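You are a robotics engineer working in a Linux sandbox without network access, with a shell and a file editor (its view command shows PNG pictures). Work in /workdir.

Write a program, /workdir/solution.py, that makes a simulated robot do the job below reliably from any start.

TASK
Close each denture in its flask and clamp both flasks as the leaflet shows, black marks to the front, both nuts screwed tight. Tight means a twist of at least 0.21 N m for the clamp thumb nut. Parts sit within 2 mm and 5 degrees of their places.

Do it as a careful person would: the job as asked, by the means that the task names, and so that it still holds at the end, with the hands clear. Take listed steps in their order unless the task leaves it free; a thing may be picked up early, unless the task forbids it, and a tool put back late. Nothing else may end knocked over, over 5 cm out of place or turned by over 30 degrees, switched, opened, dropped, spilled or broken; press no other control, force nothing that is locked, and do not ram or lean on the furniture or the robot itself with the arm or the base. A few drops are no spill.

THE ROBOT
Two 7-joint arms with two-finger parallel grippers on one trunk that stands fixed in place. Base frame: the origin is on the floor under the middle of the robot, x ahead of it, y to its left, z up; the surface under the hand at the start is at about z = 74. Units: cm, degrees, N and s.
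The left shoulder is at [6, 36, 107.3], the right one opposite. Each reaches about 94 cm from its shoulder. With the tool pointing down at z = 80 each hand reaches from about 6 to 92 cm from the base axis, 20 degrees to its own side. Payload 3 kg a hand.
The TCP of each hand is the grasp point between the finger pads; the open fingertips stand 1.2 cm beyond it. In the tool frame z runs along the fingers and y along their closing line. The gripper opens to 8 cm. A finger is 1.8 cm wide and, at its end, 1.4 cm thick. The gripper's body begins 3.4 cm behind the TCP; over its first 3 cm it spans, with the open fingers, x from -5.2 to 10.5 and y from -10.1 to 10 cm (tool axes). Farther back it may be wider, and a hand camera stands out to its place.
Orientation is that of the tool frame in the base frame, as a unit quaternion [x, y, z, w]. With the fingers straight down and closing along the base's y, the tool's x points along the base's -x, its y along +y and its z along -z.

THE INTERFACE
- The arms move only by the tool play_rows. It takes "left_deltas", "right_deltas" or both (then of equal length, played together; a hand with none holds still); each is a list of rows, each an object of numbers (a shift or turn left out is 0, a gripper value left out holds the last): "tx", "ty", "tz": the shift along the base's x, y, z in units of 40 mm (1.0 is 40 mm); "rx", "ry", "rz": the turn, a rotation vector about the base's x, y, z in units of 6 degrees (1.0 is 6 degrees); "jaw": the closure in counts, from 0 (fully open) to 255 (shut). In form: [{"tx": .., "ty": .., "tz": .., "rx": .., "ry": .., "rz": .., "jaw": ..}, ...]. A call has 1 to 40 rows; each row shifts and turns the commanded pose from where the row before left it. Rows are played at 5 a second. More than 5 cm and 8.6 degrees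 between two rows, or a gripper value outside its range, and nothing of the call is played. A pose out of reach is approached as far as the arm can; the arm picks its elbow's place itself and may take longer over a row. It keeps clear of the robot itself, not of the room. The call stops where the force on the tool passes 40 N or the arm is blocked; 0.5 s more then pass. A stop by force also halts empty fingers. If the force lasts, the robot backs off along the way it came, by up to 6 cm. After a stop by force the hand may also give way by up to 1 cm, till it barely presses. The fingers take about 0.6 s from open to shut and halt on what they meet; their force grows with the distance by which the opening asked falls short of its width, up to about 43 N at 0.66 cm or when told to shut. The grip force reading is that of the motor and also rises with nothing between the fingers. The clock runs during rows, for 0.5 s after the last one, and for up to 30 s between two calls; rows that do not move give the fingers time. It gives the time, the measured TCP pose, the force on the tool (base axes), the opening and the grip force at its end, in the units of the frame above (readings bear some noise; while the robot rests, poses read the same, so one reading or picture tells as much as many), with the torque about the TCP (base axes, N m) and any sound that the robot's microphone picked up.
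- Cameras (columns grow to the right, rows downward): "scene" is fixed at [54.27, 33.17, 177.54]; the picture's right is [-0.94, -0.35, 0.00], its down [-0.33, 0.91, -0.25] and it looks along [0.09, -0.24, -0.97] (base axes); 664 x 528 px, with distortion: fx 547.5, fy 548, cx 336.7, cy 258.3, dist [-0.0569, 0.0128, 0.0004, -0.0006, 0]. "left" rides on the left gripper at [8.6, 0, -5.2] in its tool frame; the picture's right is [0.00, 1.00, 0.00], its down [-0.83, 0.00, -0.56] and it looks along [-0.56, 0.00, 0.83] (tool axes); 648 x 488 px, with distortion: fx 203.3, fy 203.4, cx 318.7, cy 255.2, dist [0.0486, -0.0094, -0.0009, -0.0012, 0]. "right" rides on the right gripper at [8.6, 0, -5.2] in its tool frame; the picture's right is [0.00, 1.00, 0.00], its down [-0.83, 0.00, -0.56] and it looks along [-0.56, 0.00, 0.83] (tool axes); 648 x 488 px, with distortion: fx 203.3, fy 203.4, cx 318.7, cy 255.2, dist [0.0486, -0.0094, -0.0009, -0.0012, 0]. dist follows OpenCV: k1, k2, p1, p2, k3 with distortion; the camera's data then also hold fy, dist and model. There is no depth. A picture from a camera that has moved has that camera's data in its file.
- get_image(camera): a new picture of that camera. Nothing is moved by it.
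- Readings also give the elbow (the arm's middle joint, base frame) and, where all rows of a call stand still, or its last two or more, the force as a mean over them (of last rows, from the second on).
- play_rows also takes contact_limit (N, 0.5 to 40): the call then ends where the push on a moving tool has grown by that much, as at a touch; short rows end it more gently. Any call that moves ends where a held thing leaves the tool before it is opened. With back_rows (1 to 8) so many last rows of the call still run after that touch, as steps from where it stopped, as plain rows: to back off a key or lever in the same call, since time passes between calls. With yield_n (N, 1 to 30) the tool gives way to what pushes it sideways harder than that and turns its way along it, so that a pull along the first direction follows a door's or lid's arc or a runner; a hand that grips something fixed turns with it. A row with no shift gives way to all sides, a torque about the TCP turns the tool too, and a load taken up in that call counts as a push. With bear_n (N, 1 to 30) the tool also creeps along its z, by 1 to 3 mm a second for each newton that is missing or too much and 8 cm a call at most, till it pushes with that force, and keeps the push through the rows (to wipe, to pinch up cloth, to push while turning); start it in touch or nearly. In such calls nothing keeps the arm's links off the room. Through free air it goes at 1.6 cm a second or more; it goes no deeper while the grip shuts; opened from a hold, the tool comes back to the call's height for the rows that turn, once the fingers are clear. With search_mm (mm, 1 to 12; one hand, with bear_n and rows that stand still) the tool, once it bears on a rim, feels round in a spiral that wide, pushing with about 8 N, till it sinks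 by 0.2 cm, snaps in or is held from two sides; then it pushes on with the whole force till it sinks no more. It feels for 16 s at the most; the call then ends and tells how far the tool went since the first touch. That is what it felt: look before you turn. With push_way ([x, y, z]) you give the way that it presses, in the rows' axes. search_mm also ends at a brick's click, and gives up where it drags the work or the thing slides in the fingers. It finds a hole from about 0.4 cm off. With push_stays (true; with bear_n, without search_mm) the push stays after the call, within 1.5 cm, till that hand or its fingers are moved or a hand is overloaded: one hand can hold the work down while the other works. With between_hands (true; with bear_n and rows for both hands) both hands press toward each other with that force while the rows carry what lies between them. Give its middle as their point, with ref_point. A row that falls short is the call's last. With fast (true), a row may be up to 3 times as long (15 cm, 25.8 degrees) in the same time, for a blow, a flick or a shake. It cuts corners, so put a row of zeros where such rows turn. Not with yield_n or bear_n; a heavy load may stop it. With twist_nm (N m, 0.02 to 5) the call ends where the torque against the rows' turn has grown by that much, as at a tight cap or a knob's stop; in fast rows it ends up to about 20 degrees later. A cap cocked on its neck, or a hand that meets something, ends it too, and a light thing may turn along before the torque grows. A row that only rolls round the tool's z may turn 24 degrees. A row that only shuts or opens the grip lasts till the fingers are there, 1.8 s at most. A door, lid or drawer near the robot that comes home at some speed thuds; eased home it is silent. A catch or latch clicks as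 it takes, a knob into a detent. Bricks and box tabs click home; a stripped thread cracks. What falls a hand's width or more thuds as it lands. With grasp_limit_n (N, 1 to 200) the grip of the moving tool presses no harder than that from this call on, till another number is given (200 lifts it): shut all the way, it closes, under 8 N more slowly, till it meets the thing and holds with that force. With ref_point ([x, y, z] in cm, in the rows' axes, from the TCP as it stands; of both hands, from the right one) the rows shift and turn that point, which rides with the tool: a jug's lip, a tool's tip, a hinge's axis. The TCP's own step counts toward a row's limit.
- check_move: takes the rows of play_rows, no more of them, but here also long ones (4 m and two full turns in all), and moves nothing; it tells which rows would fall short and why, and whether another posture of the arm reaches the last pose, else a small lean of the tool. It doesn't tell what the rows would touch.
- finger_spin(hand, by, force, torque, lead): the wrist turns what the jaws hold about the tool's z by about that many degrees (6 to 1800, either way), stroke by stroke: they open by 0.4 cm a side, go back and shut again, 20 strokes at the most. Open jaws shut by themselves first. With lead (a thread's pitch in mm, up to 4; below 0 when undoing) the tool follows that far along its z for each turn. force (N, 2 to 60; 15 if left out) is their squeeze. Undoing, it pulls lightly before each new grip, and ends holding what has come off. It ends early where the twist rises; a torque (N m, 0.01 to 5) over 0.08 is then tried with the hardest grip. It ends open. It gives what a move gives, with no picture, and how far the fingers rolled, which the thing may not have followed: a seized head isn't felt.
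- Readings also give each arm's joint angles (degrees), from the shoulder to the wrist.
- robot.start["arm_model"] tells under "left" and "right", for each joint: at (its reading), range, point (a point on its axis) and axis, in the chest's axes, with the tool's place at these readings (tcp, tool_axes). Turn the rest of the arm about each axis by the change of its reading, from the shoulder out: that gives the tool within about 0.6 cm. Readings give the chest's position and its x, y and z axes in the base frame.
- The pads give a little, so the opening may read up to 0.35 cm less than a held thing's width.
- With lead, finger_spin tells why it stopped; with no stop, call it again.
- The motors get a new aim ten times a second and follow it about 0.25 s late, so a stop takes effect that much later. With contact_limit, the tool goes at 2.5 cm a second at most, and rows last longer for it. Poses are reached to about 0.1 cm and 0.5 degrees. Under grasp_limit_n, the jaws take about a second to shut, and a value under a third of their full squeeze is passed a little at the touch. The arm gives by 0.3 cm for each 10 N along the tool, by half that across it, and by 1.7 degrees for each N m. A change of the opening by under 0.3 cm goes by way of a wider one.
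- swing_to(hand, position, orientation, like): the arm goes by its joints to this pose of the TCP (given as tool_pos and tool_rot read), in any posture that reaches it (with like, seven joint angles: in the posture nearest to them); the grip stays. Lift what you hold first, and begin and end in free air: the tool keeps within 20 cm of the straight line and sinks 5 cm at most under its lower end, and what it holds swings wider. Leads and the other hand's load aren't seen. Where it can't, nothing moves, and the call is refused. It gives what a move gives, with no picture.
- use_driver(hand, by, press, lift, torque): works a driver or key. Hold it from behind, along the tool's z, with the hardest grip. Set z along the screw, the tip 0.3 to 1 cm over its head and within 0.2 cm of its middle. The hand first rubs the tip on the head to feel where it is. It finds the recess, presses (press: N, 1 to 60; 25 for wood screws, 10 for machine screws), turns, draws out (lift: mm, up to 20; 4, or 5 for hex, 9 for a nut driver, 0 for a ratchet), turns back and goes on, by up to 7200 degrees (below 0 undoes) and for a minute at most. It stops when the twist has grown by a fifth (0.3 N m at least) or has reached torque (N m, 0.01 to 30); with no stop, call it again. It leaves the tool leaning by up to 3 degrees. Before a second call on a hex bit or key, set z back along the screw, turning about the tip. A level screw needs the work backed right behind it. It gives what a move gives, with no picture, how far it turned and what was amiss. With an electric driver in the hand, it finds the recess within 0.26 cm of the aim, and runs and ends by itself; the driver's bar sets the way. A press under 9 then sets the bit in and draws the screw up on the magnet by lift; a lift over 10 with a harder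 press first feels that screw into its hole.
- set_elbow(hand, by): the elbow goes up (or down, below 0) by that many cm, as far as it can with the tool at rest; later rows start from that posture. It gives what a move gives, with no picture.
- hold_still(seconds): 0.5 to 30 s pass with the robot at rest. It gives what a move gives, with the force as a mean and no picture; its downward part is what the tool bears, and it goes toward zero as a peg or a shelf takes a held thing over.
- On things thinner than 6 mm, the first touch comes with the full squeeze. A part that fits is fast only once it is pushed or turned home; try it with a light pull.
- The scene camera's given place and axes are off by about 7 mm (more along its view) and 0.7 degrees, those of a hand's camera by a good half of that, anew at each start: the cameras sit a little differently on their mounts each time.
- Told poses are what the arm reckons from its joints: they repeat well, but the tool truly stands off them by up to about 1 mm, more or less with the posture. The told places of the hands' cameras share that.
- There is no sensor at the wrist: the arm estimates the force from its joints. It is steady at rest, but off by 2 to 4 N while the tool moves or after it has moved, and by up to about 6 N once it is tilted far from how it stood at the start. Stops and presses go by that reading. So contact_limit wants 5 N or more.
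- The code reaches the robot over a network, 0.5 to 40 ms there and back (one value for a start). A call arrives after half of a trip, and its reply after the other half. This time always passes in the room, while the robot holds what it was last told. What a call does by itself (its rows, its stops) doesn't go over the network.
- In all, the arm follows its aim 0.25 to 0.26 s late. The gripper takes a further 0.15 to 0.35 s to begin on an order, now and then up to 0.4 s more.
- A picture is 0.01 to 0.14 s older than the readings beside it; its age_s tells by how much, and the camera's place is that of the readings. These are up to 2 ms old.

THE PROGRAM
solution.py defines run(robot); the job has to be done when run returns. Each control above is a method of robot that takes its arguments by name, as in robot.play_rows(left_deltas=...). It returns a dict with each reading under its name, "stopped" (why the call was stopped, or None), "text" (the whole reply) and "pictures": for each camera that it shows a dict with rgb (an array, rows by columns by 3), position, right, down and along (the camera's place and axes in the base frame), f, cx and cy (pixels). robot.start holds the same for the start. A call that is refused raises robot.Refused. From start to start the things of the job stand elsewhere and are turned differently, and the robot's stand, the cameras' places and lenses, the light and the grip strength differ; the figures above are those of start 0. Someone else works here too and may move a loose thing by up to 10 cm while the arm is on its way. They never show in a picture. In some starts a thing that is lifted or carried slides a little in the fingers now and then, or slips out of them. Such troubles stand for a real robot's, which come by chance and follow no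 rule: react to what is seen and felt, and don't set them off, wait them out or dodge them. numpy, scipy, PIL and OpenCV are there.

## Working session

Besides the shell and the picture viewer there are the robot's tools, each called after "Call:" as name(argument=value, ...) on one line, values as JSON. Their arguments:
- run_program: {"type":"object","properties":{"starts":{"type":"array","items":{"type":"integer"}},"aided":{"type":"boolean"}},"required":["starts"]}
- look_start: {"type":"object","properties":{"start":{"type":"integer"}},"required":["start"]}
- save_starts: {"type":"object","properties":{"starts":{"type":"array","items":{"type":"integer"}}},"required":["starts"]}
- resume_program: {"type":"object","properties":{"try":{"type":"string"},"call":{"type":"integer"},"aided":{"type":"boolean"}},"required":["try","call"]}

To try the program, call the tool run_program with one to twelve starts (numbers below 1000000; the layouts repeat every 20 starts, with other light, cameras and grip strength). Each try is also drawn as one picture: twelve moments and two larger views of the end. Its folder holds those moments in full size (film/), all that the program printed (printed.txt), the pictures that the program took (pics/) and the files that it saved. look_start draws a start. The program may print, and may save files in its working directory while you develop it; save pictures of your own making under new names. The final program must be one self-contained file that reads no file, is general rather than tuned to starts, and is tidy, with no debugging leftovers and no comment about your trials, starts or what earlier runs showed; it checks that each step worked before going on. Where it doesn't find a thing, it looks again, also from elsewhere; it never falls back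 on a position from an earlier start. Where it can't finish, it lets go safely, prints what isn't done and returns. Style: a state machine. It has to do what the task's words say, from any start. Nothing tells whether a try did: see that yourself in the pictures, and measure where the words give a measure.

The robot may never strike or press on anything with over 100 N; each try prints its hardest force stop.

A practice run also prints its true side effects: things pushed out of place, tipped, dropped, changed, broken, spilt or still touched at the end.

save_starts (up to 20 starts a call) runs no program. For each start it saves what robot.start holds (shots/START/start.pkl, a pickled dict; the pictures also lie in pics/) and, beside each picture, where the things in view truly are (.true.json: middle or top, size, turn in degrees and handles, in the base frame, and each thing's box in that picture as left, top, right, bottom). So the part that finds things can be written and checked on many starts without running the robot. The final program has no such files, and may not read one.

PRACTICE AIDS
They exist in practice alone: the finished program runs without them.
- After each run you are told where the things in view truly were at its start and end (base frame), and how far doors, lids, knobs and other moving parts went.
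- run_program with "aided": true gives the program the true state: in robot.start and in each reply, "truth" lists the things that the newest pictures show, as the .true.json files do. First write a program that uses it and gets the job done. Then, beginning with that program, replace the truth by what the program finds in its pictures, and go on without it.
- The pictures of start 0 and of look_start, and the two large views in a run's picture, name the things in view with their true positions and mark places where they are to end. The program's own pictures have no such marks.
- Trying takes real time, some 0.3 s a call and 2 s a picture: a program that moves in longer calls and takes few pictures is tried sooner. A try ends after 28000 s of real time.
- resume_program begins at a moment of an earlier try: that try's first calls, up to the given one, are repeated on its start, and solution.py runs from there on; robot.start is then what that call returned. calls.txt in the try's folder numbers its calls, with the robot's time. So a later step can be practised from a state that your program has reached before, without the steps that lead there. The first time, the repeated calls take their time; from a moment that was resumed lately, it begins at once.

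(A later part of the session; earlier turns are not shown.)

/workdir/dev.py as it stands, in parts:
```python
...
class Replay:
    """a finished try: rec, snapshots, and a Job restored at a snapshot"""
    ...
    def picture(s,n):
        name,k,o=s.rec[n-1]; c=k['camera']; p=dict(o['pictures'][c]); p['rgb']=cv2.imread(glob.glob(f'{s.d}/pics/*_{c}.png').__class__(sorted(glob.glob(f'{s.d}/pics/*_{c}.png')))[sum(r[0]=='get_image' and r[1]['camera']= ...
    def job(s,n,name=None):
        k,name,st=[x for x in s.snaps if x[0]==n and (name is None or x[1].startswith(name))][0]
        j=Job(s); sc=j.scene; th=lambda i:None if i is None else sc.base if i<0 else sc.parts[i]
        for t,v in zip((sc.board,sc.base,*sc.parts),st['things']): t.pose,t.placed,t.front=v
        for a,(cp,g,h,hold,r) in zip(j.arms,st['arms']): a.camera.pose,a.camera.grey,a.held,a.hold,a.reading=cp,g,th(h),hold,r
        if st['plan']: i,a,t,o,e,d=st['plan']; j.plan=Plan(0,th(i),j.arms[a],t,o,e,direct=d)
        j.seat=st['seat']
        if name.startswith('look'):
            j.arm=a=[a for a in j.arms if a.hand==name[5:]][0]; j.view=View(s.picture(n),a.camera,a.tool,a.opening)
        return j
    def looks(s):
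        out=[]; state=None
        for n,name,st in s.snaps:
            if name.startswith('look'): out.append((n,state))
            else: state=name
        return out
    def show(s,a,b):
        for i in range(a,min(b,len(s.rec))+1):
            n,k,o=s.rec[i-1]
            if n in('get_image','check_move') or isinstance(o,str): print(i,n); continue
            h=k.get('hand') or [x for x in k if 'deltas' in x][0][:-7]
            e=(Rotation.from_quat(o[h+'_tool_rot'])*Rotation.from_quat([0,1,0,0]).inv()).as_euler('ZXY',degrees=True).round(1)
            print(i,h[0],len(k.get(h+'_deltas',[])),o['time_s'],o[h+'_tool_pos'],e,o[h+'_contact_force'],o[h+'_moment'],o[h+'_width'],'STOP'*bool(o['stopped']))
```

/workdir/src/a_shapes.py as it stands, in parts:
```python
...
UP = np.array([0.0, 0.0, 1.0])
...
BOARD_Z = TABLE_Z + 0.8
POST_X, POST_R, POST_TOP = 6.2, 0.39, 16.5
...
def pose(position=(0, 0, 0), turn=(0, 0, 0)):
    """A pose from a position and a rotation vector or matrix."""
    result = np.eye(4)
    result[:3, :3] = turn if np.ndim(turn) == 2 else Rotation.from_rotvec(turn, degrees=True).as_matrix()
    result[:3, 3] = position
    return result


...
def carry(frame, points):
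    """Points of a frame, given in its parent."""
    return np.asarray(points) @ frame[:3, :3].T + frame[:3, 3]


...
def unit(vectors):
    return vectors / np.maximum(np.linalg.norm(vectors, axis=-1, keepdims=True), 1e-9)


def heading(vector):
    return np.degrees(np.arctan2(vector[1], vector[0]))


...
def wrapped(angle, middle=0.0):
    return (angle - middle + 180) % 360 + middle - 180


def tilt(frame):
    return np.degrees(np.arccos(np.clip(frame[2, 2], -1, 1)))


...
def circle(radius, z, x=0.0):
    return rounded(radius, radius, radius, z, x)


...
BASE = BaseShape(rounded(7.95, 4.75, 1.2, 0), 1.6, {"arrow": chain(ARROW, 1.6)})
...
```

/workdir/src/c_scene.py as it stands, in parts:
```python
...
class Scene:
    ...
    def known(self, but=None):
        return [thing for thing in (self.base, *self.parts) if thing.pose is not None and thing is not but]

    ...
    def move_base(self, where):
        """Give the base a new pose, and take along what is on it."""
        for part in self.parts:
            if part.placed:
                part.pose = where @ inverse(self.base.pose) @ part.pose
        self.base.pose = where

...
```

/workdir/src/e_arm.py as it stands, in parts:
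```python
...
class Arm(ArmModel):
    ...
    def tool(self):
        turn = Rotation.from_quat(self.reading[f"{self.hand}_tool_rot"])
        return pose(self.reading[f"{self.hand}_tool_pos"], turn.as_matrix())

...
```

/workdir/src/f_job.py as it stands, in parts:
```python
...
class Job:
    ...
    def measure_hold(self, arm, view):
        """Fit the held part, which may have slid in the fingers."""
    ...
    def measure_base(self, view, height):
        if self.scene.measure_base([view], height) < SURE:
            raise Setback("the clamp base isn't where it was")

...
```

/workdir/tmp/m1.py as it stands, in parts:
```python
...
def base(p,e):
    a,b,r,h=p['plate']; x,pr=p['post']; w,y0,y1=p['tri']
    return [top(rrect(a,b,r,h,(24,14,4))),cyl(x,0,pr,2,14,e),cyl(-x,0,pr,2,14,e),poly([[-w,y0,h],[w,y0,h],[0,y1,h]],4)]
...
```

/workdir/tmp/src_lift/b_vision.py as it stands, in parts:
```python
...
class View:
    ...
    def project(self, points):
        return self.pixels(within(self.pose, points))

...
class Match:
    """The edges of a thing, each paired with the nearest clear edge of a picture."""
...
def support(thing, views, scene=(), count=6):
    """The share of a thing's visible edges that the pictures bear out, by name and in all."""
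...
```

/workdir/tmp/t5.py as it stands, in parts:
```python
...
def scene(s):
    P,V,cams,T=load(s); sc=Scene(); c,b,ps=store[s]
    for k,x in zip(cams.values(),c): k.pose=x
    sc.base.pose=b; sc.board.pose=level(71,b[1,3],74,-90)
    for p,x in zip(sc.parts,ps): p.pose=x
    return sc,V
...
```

```bash
cd /workdir && cat >> dev.py <<'E'

def after(R,n):
    """the Job state at the first snapshot after look n"""
    i=[i for i,x in enumerate(R.snaps) if x[0]==n and x[1].startswith('look')][0]
    k,name,_=R.snaps[i+1]; return R.job(k,name)
def frames(items,out='tmp/a.png',cols=3,box=(150,100,490,400),k=1.5,gain=1):
    """items: (view,[things],label) -> fixed crops, upright"""
    ims=[]
    for v,ts,label in items:
        x0,y0,x1,y1=box; A=np.array([[-k,0,k*x1],[0,-k,k*y1]]); im=cv2.warpAffine(np.clip(v.picture['rgb'][:,:,::-1]*float(gain),0,255).astype(np.uint8),A,(int(k*(x1-x0)),int(k*(y1-y0))),flags=cv2.INTER_CUBIC)
        for t in ts:
            m=Match(t,v,(),2.5)
            if m.usable:
                for p,w,e in zip(v.project(carry(t.pose,m.points)),m.weights,m.misses): cv2.circle(im,tuple(np.round(A@[*p,1]).astype(int)),1,(0,255,0) if w>.5 and abs(e)<1 else (255,0,255),-1)
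        cv2.putText(im,str(label),(4,16),0,.55,(0,255,255),1); ims.append(im)
    while len(ims)%cols: ims.append(ims[0]*0)
    cv2.imwrite(out,np.vstack([np.hstack(ims[i:i+cols]) for i in range(0,len(ims),cols)]))
E
sed -i "s/j.seat=st\['seat'\]/j.seat=st['seat']; sc.aside=st.get('aside',sc.aside)/" dev.py
cat > tmp/a.py <<'E'
from dev import *
it=[]
for s,ns in ((13,(193,196,269,357)),(14,(354,)),(3,(364,438)),(1,(57,319))):
    R=Replay(f'030_start{s}')
    for n in ns:
        j=R.job(n,'look'); a=after(R,n); p=a.plan.part; p.pose=j.arm.tool@a.plan.arm.hold
        it.append((j.view,[p],f'{s}:{n}'))
frames(it,k=1.3)
E
./py tmp/a.py
```

```text
(no output)
```

View /workdir/tmp/a.png

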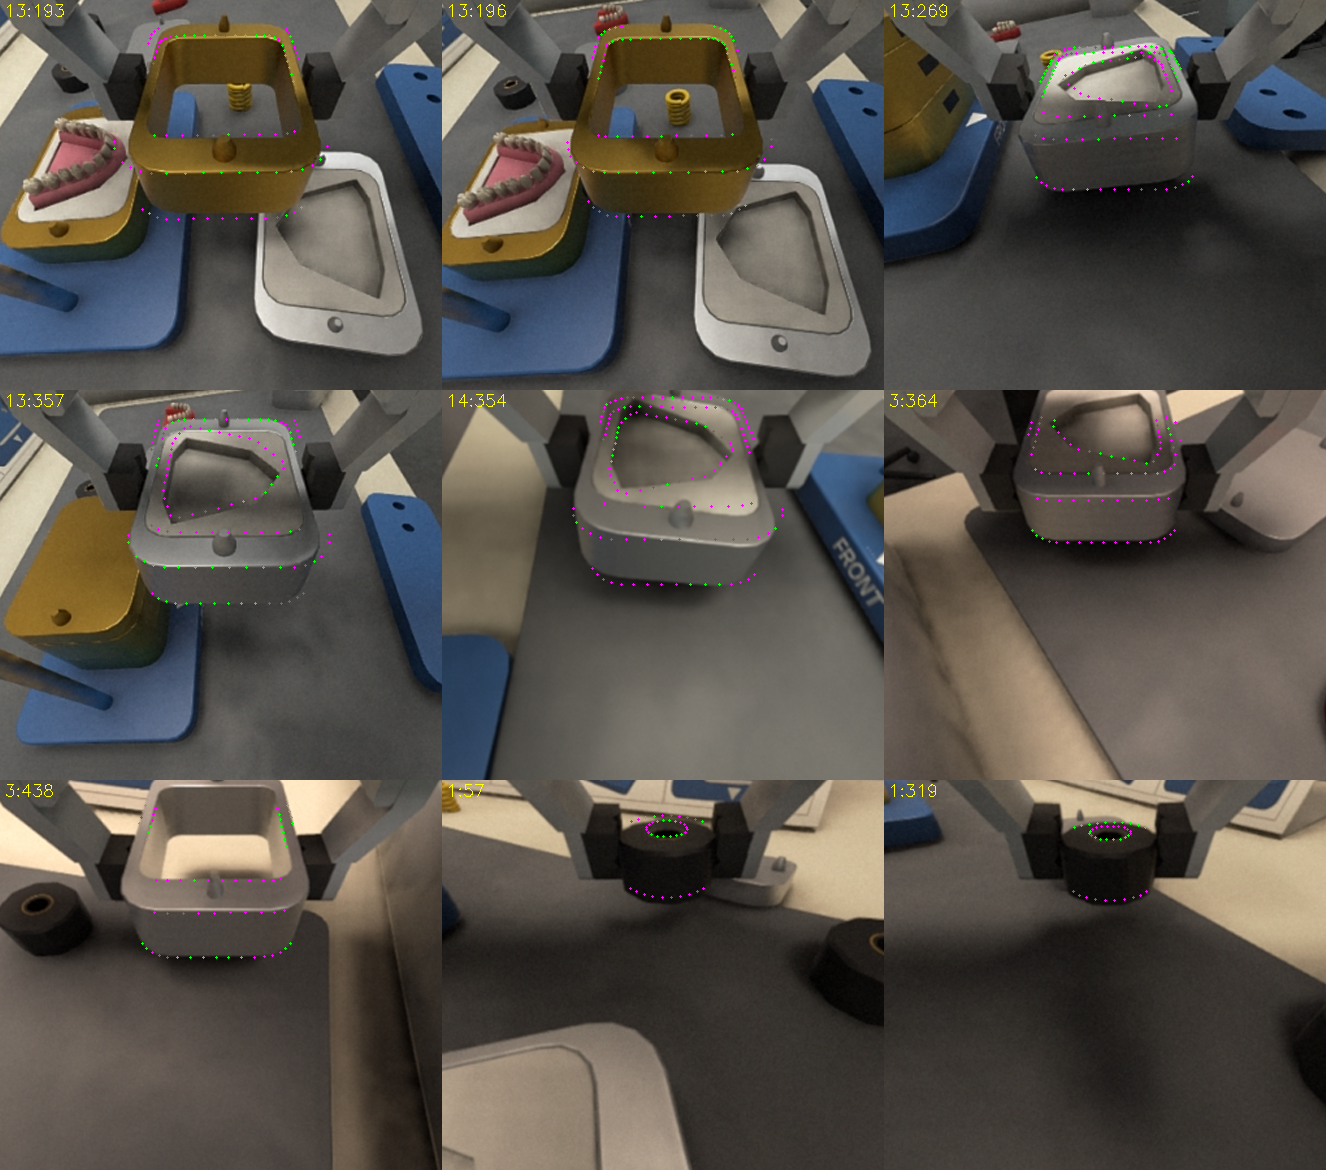

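```bash
cd /workdir && cat > tmp/held.py <<'E'
from dev import *
def tname(p): return {'yellow spring': 'yellow clamp spring', 'black nut': 'clamp thumb nut', 'clamp base': 'flask clamp base'}.get(p.name, p.name)
def mid(p): return carry(p.pose,UP*(POST_TOP if p.shape is BASE else p.shape.height+(.6 if p.shape.mark_z else 0))/2)
def tr(p,v):
    ts=[t for t in v.picture['truth'] or [] if t['name']==tname(p)]
    return min(ts,key=lambda t:np.linalg.norm(t['centre']-p.middle)) if ts else None
def cases(globs,states=('grasp','place')):
    for g in globs:
        for d in sorted(glob.glob('runs/'+g)):
            R=Replay(d[5:])
            for n,s in R.looks():
                if s in states:
                    j=R.job(n,'look'); j.tag=f'{d[5:8]}_{d[14:]}:{n}'; j.state=s; j.R=R; j.n=n; yield j
if __name__=='__main__':
    for j in cases(['028_start[02]','030_*']):
        p=j.plan.part; p.pose=j.arm.tool@j.arm.hold; t=tr(p,j.view)
        if j.state=='grasp': h0=j.arm.hold; last=np.zeros(3)
        p.pose=j.arm.tool@h0
        if t:
            d=(t['centre']-mid(p))@j.arm.tool[:3,:3]
            if np.abs(d-last).max()>.28 or abs(t['tilt']-tilt(p.pose))>3: print(j.tag,j.state,p.name,d,'tilt',t['tilt'],round(tilt(p.pose)),'w',j.arm.opening,'gf',j.arm.reading[j.arm.hand+'_grip_force'])
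            last=d
E
./py tmp/held.py;  ./py -c "
from dev import *
R=Replay('030_start13'); R.show(287,292); R.show(352,356); R.show(362,368);R.show(380,388)
R=Replay('030_start7'); R.show(54,58)" | cut -c1-120
```

```text
028_2:472 grasp yellow spring [-0.09 -0.11  0.11] tilt 0 4 w 1.63 gf 18.3
028_2:475 place yellow spring [-0.08 -0.07  0.14] tilt 4 0 w 1.63 gf 18.3
030_1:338 grasp silver flask cover [ 0.23 -0.01 -0.03] tilt 0 4 w 5.78 gf 27.6
030_13:193 place brass flask ring [-0.   -0.05  0.65] tilt 7 7 w 5.77 gf 38.1
030_13:221 grasp brass flask cover [-0.03  0.04 -0.03] tilt 0 4 w 5.77 gf 37.3
030_13:269 grasp silver flask bottom [-0.02 -0.02  0.01] tilt 0 9 w 5.85 gf 38.0
030_13:357 place silver flask bottom [-0.03 -0.04  0.66] tilt 7 7 w 5.77 gf 37.5
030_13:386 place silver flask bottom [0.01 0.02 0.96] tilt 3 4 w 5.77 gf 37.1
030_14:354 grasp silver flask bottom [-0.17  0.06  0.02] tilt 0 9 w 5.92 gf 32.0
030_3:91 grasp blue press bar [ 0.13 -1.81  1.63] tilt 10 4 w 0.0 gf 16.2
030_3:498 grasp blue press bar [ 0.09 -0.01  0.38] tilt 7 0 w 4.79 gf 20.2
287 l 1 413.6 [63.11, 19.88, 78.86] [89.8 -0.3 -0.3] [-0.2, 1.3, 1.3] [-0.08, 0.0, 0.1] 7.37 
288 l 1 414.3 [63.05, 19.74, 78.84] [90.  -0.3 -0.3] [0.2, 1.4, 1.4] [-0.09, 0.0, 0.12] 7.37 
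289 l 1 415.0 [63.04, 19.73, 78.85] [89.4 -0.3 -0.3] [0.7, 1.7, 0.9] [-0.14, 0.07, 0.11] 7.37 
290 l 8 417.1 [63.1, 19.8, 76.47] [89.5 -0.3 -0.3] [-0.3, 0.5, 0.8] [-0.04, 0.0, 0.08] 7.37 
291 l 1 418.9 [63.1, 19.79, 76.49] [89.4 -0.4 -0.2] [-1.3, 1.5, 1.1] [-0.14, -0.08, 0.06] 5.77 
292 l 2 420.8 [63.09, 19.73, 78.48] [89.5 -0.2 -0.2] [0.1, 1.4, 1.7] [-0.12, 0.02, 0.06] 0.0 STOP
352 l 3 513.5 [63.06, 19.83, 78.45] [89.8  0.2  0.3] [-1.3, 2.2, -2.5] [-0.15, -0.13, 0.05] 5.77 
353 get_image
354 l 30 520.1 [66.36, 8.89, 89.99] [-89.4   6.8   0.1] [-1.0, 1.7, 0.0] [-0.04, 0.02, -0.02] 5.77 
355 l 2 521.0 [66.52, 8.93, 85.67] [-89.8   6.9   0.1] [0.9, 1.0, -0.1] [0.01, 0.14, -0.03] 5.77 
356 l 3 522.2 [66.51, 8.95, 85.67] [-89.9   6.8   0.2] [0.9, 1.1, -0.1] [0.03, 0.16, -0.02] 5.77 
362 l 1 528.7 [73.98, 8.74, 85.84] [-90.4   6.8   0.2] [-0.6, 1.2, -0.1] [-0.03, -0.01, 0.07] 5.77 
363 l 1 529.5 [73.88, 8.82, 85.77] [-90.4   6.8   0.2] [0.2, 1.0, -0.6] [0.05, 0.13, 0.06] 5.77 
364 l 17 531.7 [73.92, 8.81, 84.81] [-90.4   6.8   0.2] [0.4, 0.9, 0.7] [0.03, 0.22, 0.04] 5.77 STOP
365 l 3 536.2 [73.92, 9.04, 84.23] [-90.1   5.3  -0.9] [-0.6, 0.9, -0.2] [-0.03, 0.05, -0.01] 5.77 STOP
366 l 2 537.1 [73.92, 9.06, 85.79] [-90.1   5.4  -0.9] [-0.5, -0.4, -0.8] [0.2, 0.02, -0.02] 5.77 
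367 l 3 538.2 [66.63, 8.84, 85.8] [-90.2   6.5   0. ] [1.3, 0.6, -0.7] [0.02, 0.19, -0.07] 5.77 
368 l 2 539.2 [66.7, 8.72, 85.76] [-90.2   6.9   0.3] [1.1, 0.4, -0.3] [0.07, 0.2, -0.08] 5.77 
380 l 18 552.7 [73.7, 9.03, 84.86] [-90.3   7.1  -0.8] [0.8, 1.3, 1.3] [0.05, 0.21, 0.01] 5.77 STOP
381 l 3 569.8 [73.49, 8.78, 84.69] [-89.5   7.5  -0.7] [-1.7, 5.0, 9.8] [0.15, 0.16, 0.02] 5.77 
382 l 2 570.7 [73.42, 8.64, 85.62] [-89.5   7.4  -0.9] [0.4, 1.4, -1.9] [0.0, 0.08, 0.07] 5.77 
383 l 3 571.9 [66.42, 9.1, 86.24] [-90.    7.1  -0.6] [1.1, 1.3, -2.4] [0.11, 0.18, -0.02] 5.77 
384 l 2 572.8 [66.57, 8.92, 86.07] [-90.1   4.4  -0.5] [-0.1, -0.2, -0.4] [0.17, 0.01, 0.07] 5.77 
385 l 3 573.9 [66.58, 8.93, 86.06] [-90.1   4.4  -0.5] [-0.1, 0.4, -0.3] [0.12, 0.0, 0.1] 5.77 
386 get_image
387 l 1 574.7 [66.57, 8.96, 86.38] [-90.    4.6  -0.9] [-1.1, 1.9, -0.6] [0.0, -0.11, 0.06] 5.77 
388 l 15 577.3 [70.92, 9.02, 86.53] [-90.    4.5  -0.9] [0.8, 1.2, 0.0] [0.11, 0.1, 0.04] 0.0 STOP
54 r 1 105.6 [68.7, -10.21, 76.5] [-9.2 -0.2  0.1] [-1.3, 0.4, 1.7] [-0.21, -0.08, 0.06] 5.8 
55 r 2 106.5 [68.66, -10.26, 78.45] [-9.1 -0.3  0.3] [-1.8, 0.1, -1.7] [-0.02, -0.13, 0.03] 5.8 
56 r 3 107.6 [68.68, -10.25, 78.48] [-9.1 -0.2  0.2] [-0.7, 0.7, -1.6] [-0.08, -0.04, 0.03] 5.8 
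57 get_image
58 r 6 109.7 [61.32, -13.01, 87.07] [-1.5  0.5 -0.5] [-2.0, 1.4, 0.1] [-0.23, -0.12, 0.11] 0.0 STOP
```

```bash
cd /workdir && cat > tmp/acc.py <<'E'
from tmp.held import *
from collections import defaultdict
def report(globs,refit=False,verbose=True):
  D=defaultdict(list)
  for j in cases(globs,('grasp','place') if refit else ('place',)):
    p=j.plan.part; arm=j.arm; sc=j.scene
    if refit:
        if j.state=='place' and last[0]==p.name: arm.hold=last[1]
        try: j.measure_hold(arm,j.view)
        except Setback: continue
        last=p.name,arm.hold
        if j.state=='grasp': continue
        p.pose=arm.tool@arm.hold; sc.measure_base([j.view],p.pose[2,3]-BOARD_Z)
    else:
        a=after(j.R,j.n); p.pose=arm.tool@a.plan.arm.hold; sc.move_base(a.scene.base.pose)
    t=tr(p,j.view); b=tr(sc.base,j.view)
    if not t or not b: continue
    ep=mid(p)-t['centre']; eb=mid(sc.base)-b['centre']; e=ep-eb*[1,1,0]
    ax=unit(arm.tool[:3,0]*[1,1,0]); lat=np.cross(ax,UP)
    row=[e@ax,e@lat,e[2],ep@ax,eb@ax,wrapped(2*(heading(p.pose[:3,0])-t['yaw']-heading(sc.base.pose[:3,0])+b['yaw']))/2*bool(p.shape.symmetry),e[0]]
    D[p.name.split()[-1]].append(row)
    if verbose and np.abs(e).max()>.19: print(j.tag,p.name,np.array(row),round(support(p,[j.view],sc.known(p))['all'],2))
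  print('rel: toward-cam, lateral, z | part, base toward-cam | yaw | world x')
  for k,v in D.items(): print(k.ljust(8),len(v),np.median(v,0),np.std(v,0))
if __name__=='__main__': report(sys.argv[2:],int(sys.argv[1]))
E
./py tmp/acc.py 0 '028_start[02]' '030_*'
```

```text
028_2:269 brass flask cover [ 0.26  0.04 -0.18  0.29  0.03 -1.54  0.04] 0.67
030_0:134 pink denture [ 0.23  0.01  0.09  0.13 -0.1  -0.67  0.01] 0.81
030_13:193 brass flask ring [ 0.42  0.14  0.48  0.4  -0.02  0.87  0.14] 0.41
030_13:196 brass flask ring [ 0.24 -0.01  0.15  0.24 -0.    1.38 -0.01] 0.53
030_13:357 silver flask bottom [ 0.16 -0.16  0.42  0.14 -0.02  0.29 -0.16] 0.37
rel: toward-cam, lateral, z | part, base toward-cam | yaw | world x
bottom   18 [-0.03 -0.01 -0.05 -0.06 -0.02  0.23 -0.01] [0.06 0.05 0.12 0.06 0.04 0.27 0.06]
denture  14 [ 0.1   0.01 -0.02  0.07 -0.04  0.02  0.01] [0.06 0.04 0.04 0.08 0.07 0.46 0.05]
ring     16 [ 0.01  0.01  0.03  0.02 -0.02  0.19 -0.01] [0.12 0.05 0.12 0.13 0.05 0.46 0.05]
cover    14 [-0.04  0.04 -0.01 -0.05 -0.02  0.14 -0.03] [0.1  0.06 0.08 0.11 0.05 0.55 0.06]
bar      9 [ 0.06 -0.01  0.09  0.05 -0.05  0.83 -0.01] [0.03 0.08 0.04 0.05 0.06 0.58 0.08]
spring   10 [-0.04  0.02  0.01  0.02  0.05  0.   -0.03] [0.07 0.05 0.04 0.08 0.05 0.   0.06]
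nut      10 [-0.02  0.01 -0.01 -0.02  0.04  0.    0.03] [0.06 0.03 0.03 0.07 0.08 0.   0.03]
```

```bash
cd /workdir && wc -l src/*.py && cat src/a_shapes.py
```

```text
  244 src/a_shapes.py
  232 src/b_vision.py
  216 src/c_scene.py
  430 src/d_plan.py
  125 src/e_arm.py
  318 src/f_job.py
   84 src/z_debug.py
 1649 total
"""Close two dentures in their flasks and clamp the flasks, as the leaflet shows.

Lengths are in cm, angles in degrees and poses are 4 x 4 matrices in the base frame.  A part's own
frame lies in the middle of its foot, with x along it, z up and its front (the black mark) toward -y.
"""
import itertools
from collections import Counter
from dataclasses import dataclass, field

import cv2
import numpy as np
from scipy.spatial.transform import Rotation

UP = np.array([0.0, 0.0, 1.0])
SIDE = {"left": 1, "right": -1}
TABLE_Z = 74.0
BOARD_Z = TABLE_Z + 0.8
POST_X, POST_R, POST_TOP = 6.2, 0.39, 16.5
PIN_X, PIN_R, PIN_HEIGHT = 3.8, 0.33, 0.6
THREAD_PITCH, THREAD_START = 0.125, 0.47
NUT_TORQUE = 0.3    # N m, safely over the 0.21 that counts as tight


# ---------------------------------------------------------------------------------------- geometry

def pose(position=(0, 0, 0), turn=(0, 0, 0)):
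    """A pose from a position and a rotation vector or matrix."""
    result = np.eye(4)
    result[:3, :3] = turn if np.ndim(turn) == 2 else Rotation.from_rotvec(turn, degrees=True).as_matrix()
    result[:3, 3] = position
    return result


def inverse(frame):
    return pose(-frame[:3, 3] @ frame[:3, :3], frame[:3, :3].T)


def carry(frame, points):
    """Points of a frame, given in its parent."""
    return np.asarray(points) @ frame[:3, :3].T + frame[:3, 3]


def within(frame, points):
    """Points of the parent, given in a frame."""
    return (np.asarray(points) - frame[:3, 3]) @ frame[:3, :3]


def shifted(frame, shift):
    return pose(frame[:3, 3] + shift, frame[:3, :3])


def raised(frame, z):
    return shifted(frame, (z - frame[2, 3]) * UP)


def offset(origin, frame):
    """Shift and rotation vector that lead from one pose to another, in the first one's axes."""
    turn = Rotation.from_matrix(origin[:3, :3].T @ frame[:3, :3]).as_rotvec(degrees=True)
    return np.r_[within(origin, frame[:3, 3]), turn]


def unit(vectors):
    return vectors / np.maximum(np.linalg.norm(vectors, axis=-1, keepdims=True), 1e-9)


def heading(vector):
    return np.degrees(np.arctan2(vector[1], vector[0]))


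def direction(angle):
    return np.array([np.cos(np.radians(angle)), np.sin(np.radians(angle)), 0.0])


def wrapped(angle, middle=0.0):
    return (angle - middle + 180) % 360 + middle - 180


def tilt(frame):
    return np.degrees(np.arccos(np.clip(frame[2, 2], -1, 1)))


def level(x, y, z, yaw):
    return pose((x, y, z), (0, 0, yaw))


def corners(low, high):
    return np.array(list(itertools.product(*zip(low, high))), float)


# ------------------------------------------------------------------------------------------ shapes

def chain(vertices, z, step=0.45):
    """Edge points along a line of vertices, as rows of position and tangent."""
    rows = []
    for a, b in zip(np.array(vertices[:-1], float), np.array(vertices[1:], float)):
        count = max(1, round(np.linalg.norm(b - a) / step))
        rows += [[*(a + (b - a) * (i + 0.5) / count), z, *unit(b - a), 0] for i in range(count)]
    return np.array(rows)


def rounded(half_x, half_y, radius, z, x=0.0, step=0.45):
    """Edge points of a rectangle with round corners, anticlockwise."""
    count = max(5, round(radius * 5))
    centres = np.array([(1, 1), (-1, 1), (-1, -1), (1, -1), (1, 1)]) * [half_x - radius, half_y - radius] + [x, 0]
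    rows = []
    for quarter, (here, onward) in enumerate(zip(centres, centres[1:])):
        for angle in 90 * (quarter + (np.arange(count) + 0.5) / count):
            rows.append([*(here + radius * direction(angle)[:2]), z, *direction(angle + 90)])
        if np.any(here != onward):
            out = radius * direction(90 * quarter + 90)[:2]
            rows += list(chain([here + out, onward + out], z, step))
    return np.array(rows)


def circle(radius, z, x=0.0):
    return rounded(radius, radius, radius, z, x)


def inset(loop, depth, z):
    """A loop moved inward and set at another height."""
    points = (loop[:, :3] - depth * np.cross(loop[:, 3:], UP)) * [1, 1, 0] + z * UP
    return np.hstack([points, loop[:, 3:]])


def facing(loop, eye):
    """How squarely the wall under each point of a loop faces the eye (below 0: away)."""
    return np.sum(np.cross(loop[:, 3:], UP) * unit(eye - loop[:, :3]), axis=1)


def flanks(loop, eye, low, high):
    """The two upright lines along which a round wall turns out of sight."""
    face = facing(loop, eye)
    rows = []
    for i in np.flatnonzero(face * np.roll(face, 1) < 0):
        x, y = loop[i, :2] + (loop[i - 1, :2] - loop[i, :2]) * face[i] / (face[i] - face[i - 1])
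        rows += [[x, y, z, 0, 0, 1] for z in np.arange(low + 0.4, high - 0.3, 0.4)]
    return np.reshape(rows, (-1, 6))


@dataclass(eq=False)
class Shape:
    """An upright prism with lines on its top, and how it is handled."""
    outline: np.ndarray
    height: float
    lines: dict = field(default_factory=dict)
    symmetry: int = 180       # turn after which it looks alike; 0 if round
    mark_z: float = 0.0       # height of the black mark, if it has one
    tip_z: float = 0.5        # height of the fingertips over its foot in a grasp
    squeeze: float = 200.0    # N
    bevel: float = 0.07
    channels = np.eye(3)

    def __post_init__(self):
        self.half = np.abs(self.outline[:, :2]).max(axis=0)
        self.rim = inset(self.outline, 0, self.height - self.bevel)
        self.boxes = [(np.r_[-self.half, 0], np.r_[self.half, self.height])]
        loops = [inset(self.outline, 0, z) for z in (0.1, self.height)]
        loops += [inset(self.outline, depth, self.height)[::3] for depth in np.arange(1.2, self.half[1], 1.2)]
        self.balls = np.vstack(loops)[:, :4] * [1, 1, 1, 0]
        if self.mark_z:
            pins = [(x, 0, self.height + PIN_HEIGHT - PIN_R, PIN_R) for x in (-PIN_X, PIN_X)]
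            self.balls = np.vstack([self.balls, pins])

    def edges(self, eye):
        """The edges that show from a point of its own frame, by name."""
        near, far = (self.rim, self.outline) if eye[2] > 0 else (self.outline, self.rim)
        face = facing(far, eye)
        wall = face * self.height / np.linalg.norm(eye)
        distinct = wall > 0.01
        end_shows = not -1 < eye[2] < self.height + 1
        found = {"rim": near[distinct | (wall < 0.002) & end_shows], "foot": far[distinct]}
        if not self.symmetry:
            found.update(rim=near[(wall < 0.002) & end_shows], flanks=flanks(self.outline, eye, 0, self.height))
        if end_shows:
            found.update({name: line if eye[2] > 0 else inset(line, 0, 0) for name, line in self.lines.items()})
        return found


class BaseShape(Shape):
    """The clamp's plate with its two posts."""

    def __post_init__(self):
        super().__post_init__()
        self.posts = [circle(POST_R, self.height, x) for x in (-POST_X, POST_X)]
        self.boxes += [(np.array([x - POST_R, -POST_R, 0]), np.array([x + POST_R, POST_R, POST_TOP]))
                       for x in (-POST_X, POST_X)]
        heights = np.arange(POST_TOP - 0.3, self.height, -0.5)
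        self.balls = np.vstack([self.balls, [(x, 0, z, POST_R) for x in (-POST_X, POST_X) for z in heights]])

    def edges(self, eye):
        posts = np.vstack([flanks(post, eye, self.height, POST_TOP) for post in self.posts])
        tips = inset(np.vstack(self.posts), 0, POST_TOP - 0.15)
        return {**super().edges(eye), "posts": posts[::2], "tips": tips}


class DentureShape(Shape):
    """A denture, known by the borders of its red gum."""
    channels = np.array([[2.0], [-2.0], [0.0]])

    def edges(self, eye):
        face = facing(self.outline, eye)
        toothed = self.outline[:, 1] < 0.8
        gum = [inset(self.outline, 0.33, 0.98)[toothed & (face > 0.2)],
               inset(self.outline, 0.83, 1.05)[toothed & (face < -0.3) & (self.outline[:, 1] > -1.3)]]
        return {"rim": self.outline[face > 0], "gum": np.vstack(gum), **self.lines}


def mirrored(half):
    return [(-x, y) for x, y in half[:0:-1]] + half


FLASK = rounded(4.5, 2.9, 1.33, 0)
CAVITY = mirrored([(0, -2.1), (1.73, -1.08), (2.755, 1.674), (1.6, 2.11), (0, 2.11)])
ARCH = mirrored([(0, -1.97), (0.56, -1.89), (1.13, -1.61), (1.64, -0.99), (2.06, 0.02), (2.6, 1.62)])
ARROW = [(0, -4.56), (0.87, -3.29), (-0.87, -3.29), (0, -4.56)]

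BOARD = Shape(rounded(34.5, 15, 1.2, 0, step=1.5), 0.8)
PEG = Shape(circle(0.4, 0), 1.2, symmetry=0)
PEG_PLACES = ((-15, 11, BOARD.height), (-21, 11, BOARD.height))
BASE = BaseShape(rounded(7.95, 4.75, 1.2, 0), 1.6, {"arrow": chain(ARROW, 1.6)})
BOTTOM = Shape(FLASK, 2.0, {"inner": rounded(3.27, 2.53, 0.89, 2.0), "cavity": chain(CAVITY, 2.0)}, mark_z=1.2)
RING = Shape(FLASK, 2.2, {"inner": rounded(3.12, 2.46, 0.74, 2.15)}, mark_z=1.0, tip_z=0.6)
COVER = Shape(FLASK, 1.0, mark_z=0.45, tip_z=0.15)
DENTURE = DentureShape(chain(ARCH, 0.08, 0.25), 1.6, {"back": chain([(1.3, 2.0), (-1.3, 2.0)], 0.32, 0.25)},
                       symmetry=360, tip_z=0.5, squeeze=20)
BAR = Shape(rounded(7.6, 2.4, 1.26, 0), 1.0,
            {"holes": np.vstack([circle(r, 0.97, side * x) for x, r in ((POST_X, 0.43), (PIN_X, 0.38))
                                 for side in (-1, 1)])}, tip_z=0.15)
SPRING = Shape(circle(0.84, 0.1), 2.2, {"bore": circle(0.52, 2.1)}, symmetry=0, tip_z=0.7, squeeze=20, bevel=0.13)
NUT = Shape(circle(1.58, 0.1), 1.6, {"insert": circle(0.65, 1.6)}, symmetry=0, tip_z=0.2, bevel=0.15)


@dataclass(eq=False)
class Thing:
    name: str
    shape: Shape
    colour: str = ""
    pose: np.ndarray = None
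    placed: bool = False
    front: float = 0.0        # evidence that the mark is on its -y side

    @property
    def middle(self):
        return carry(self.pose, UP * self.shape.height / 2)
```

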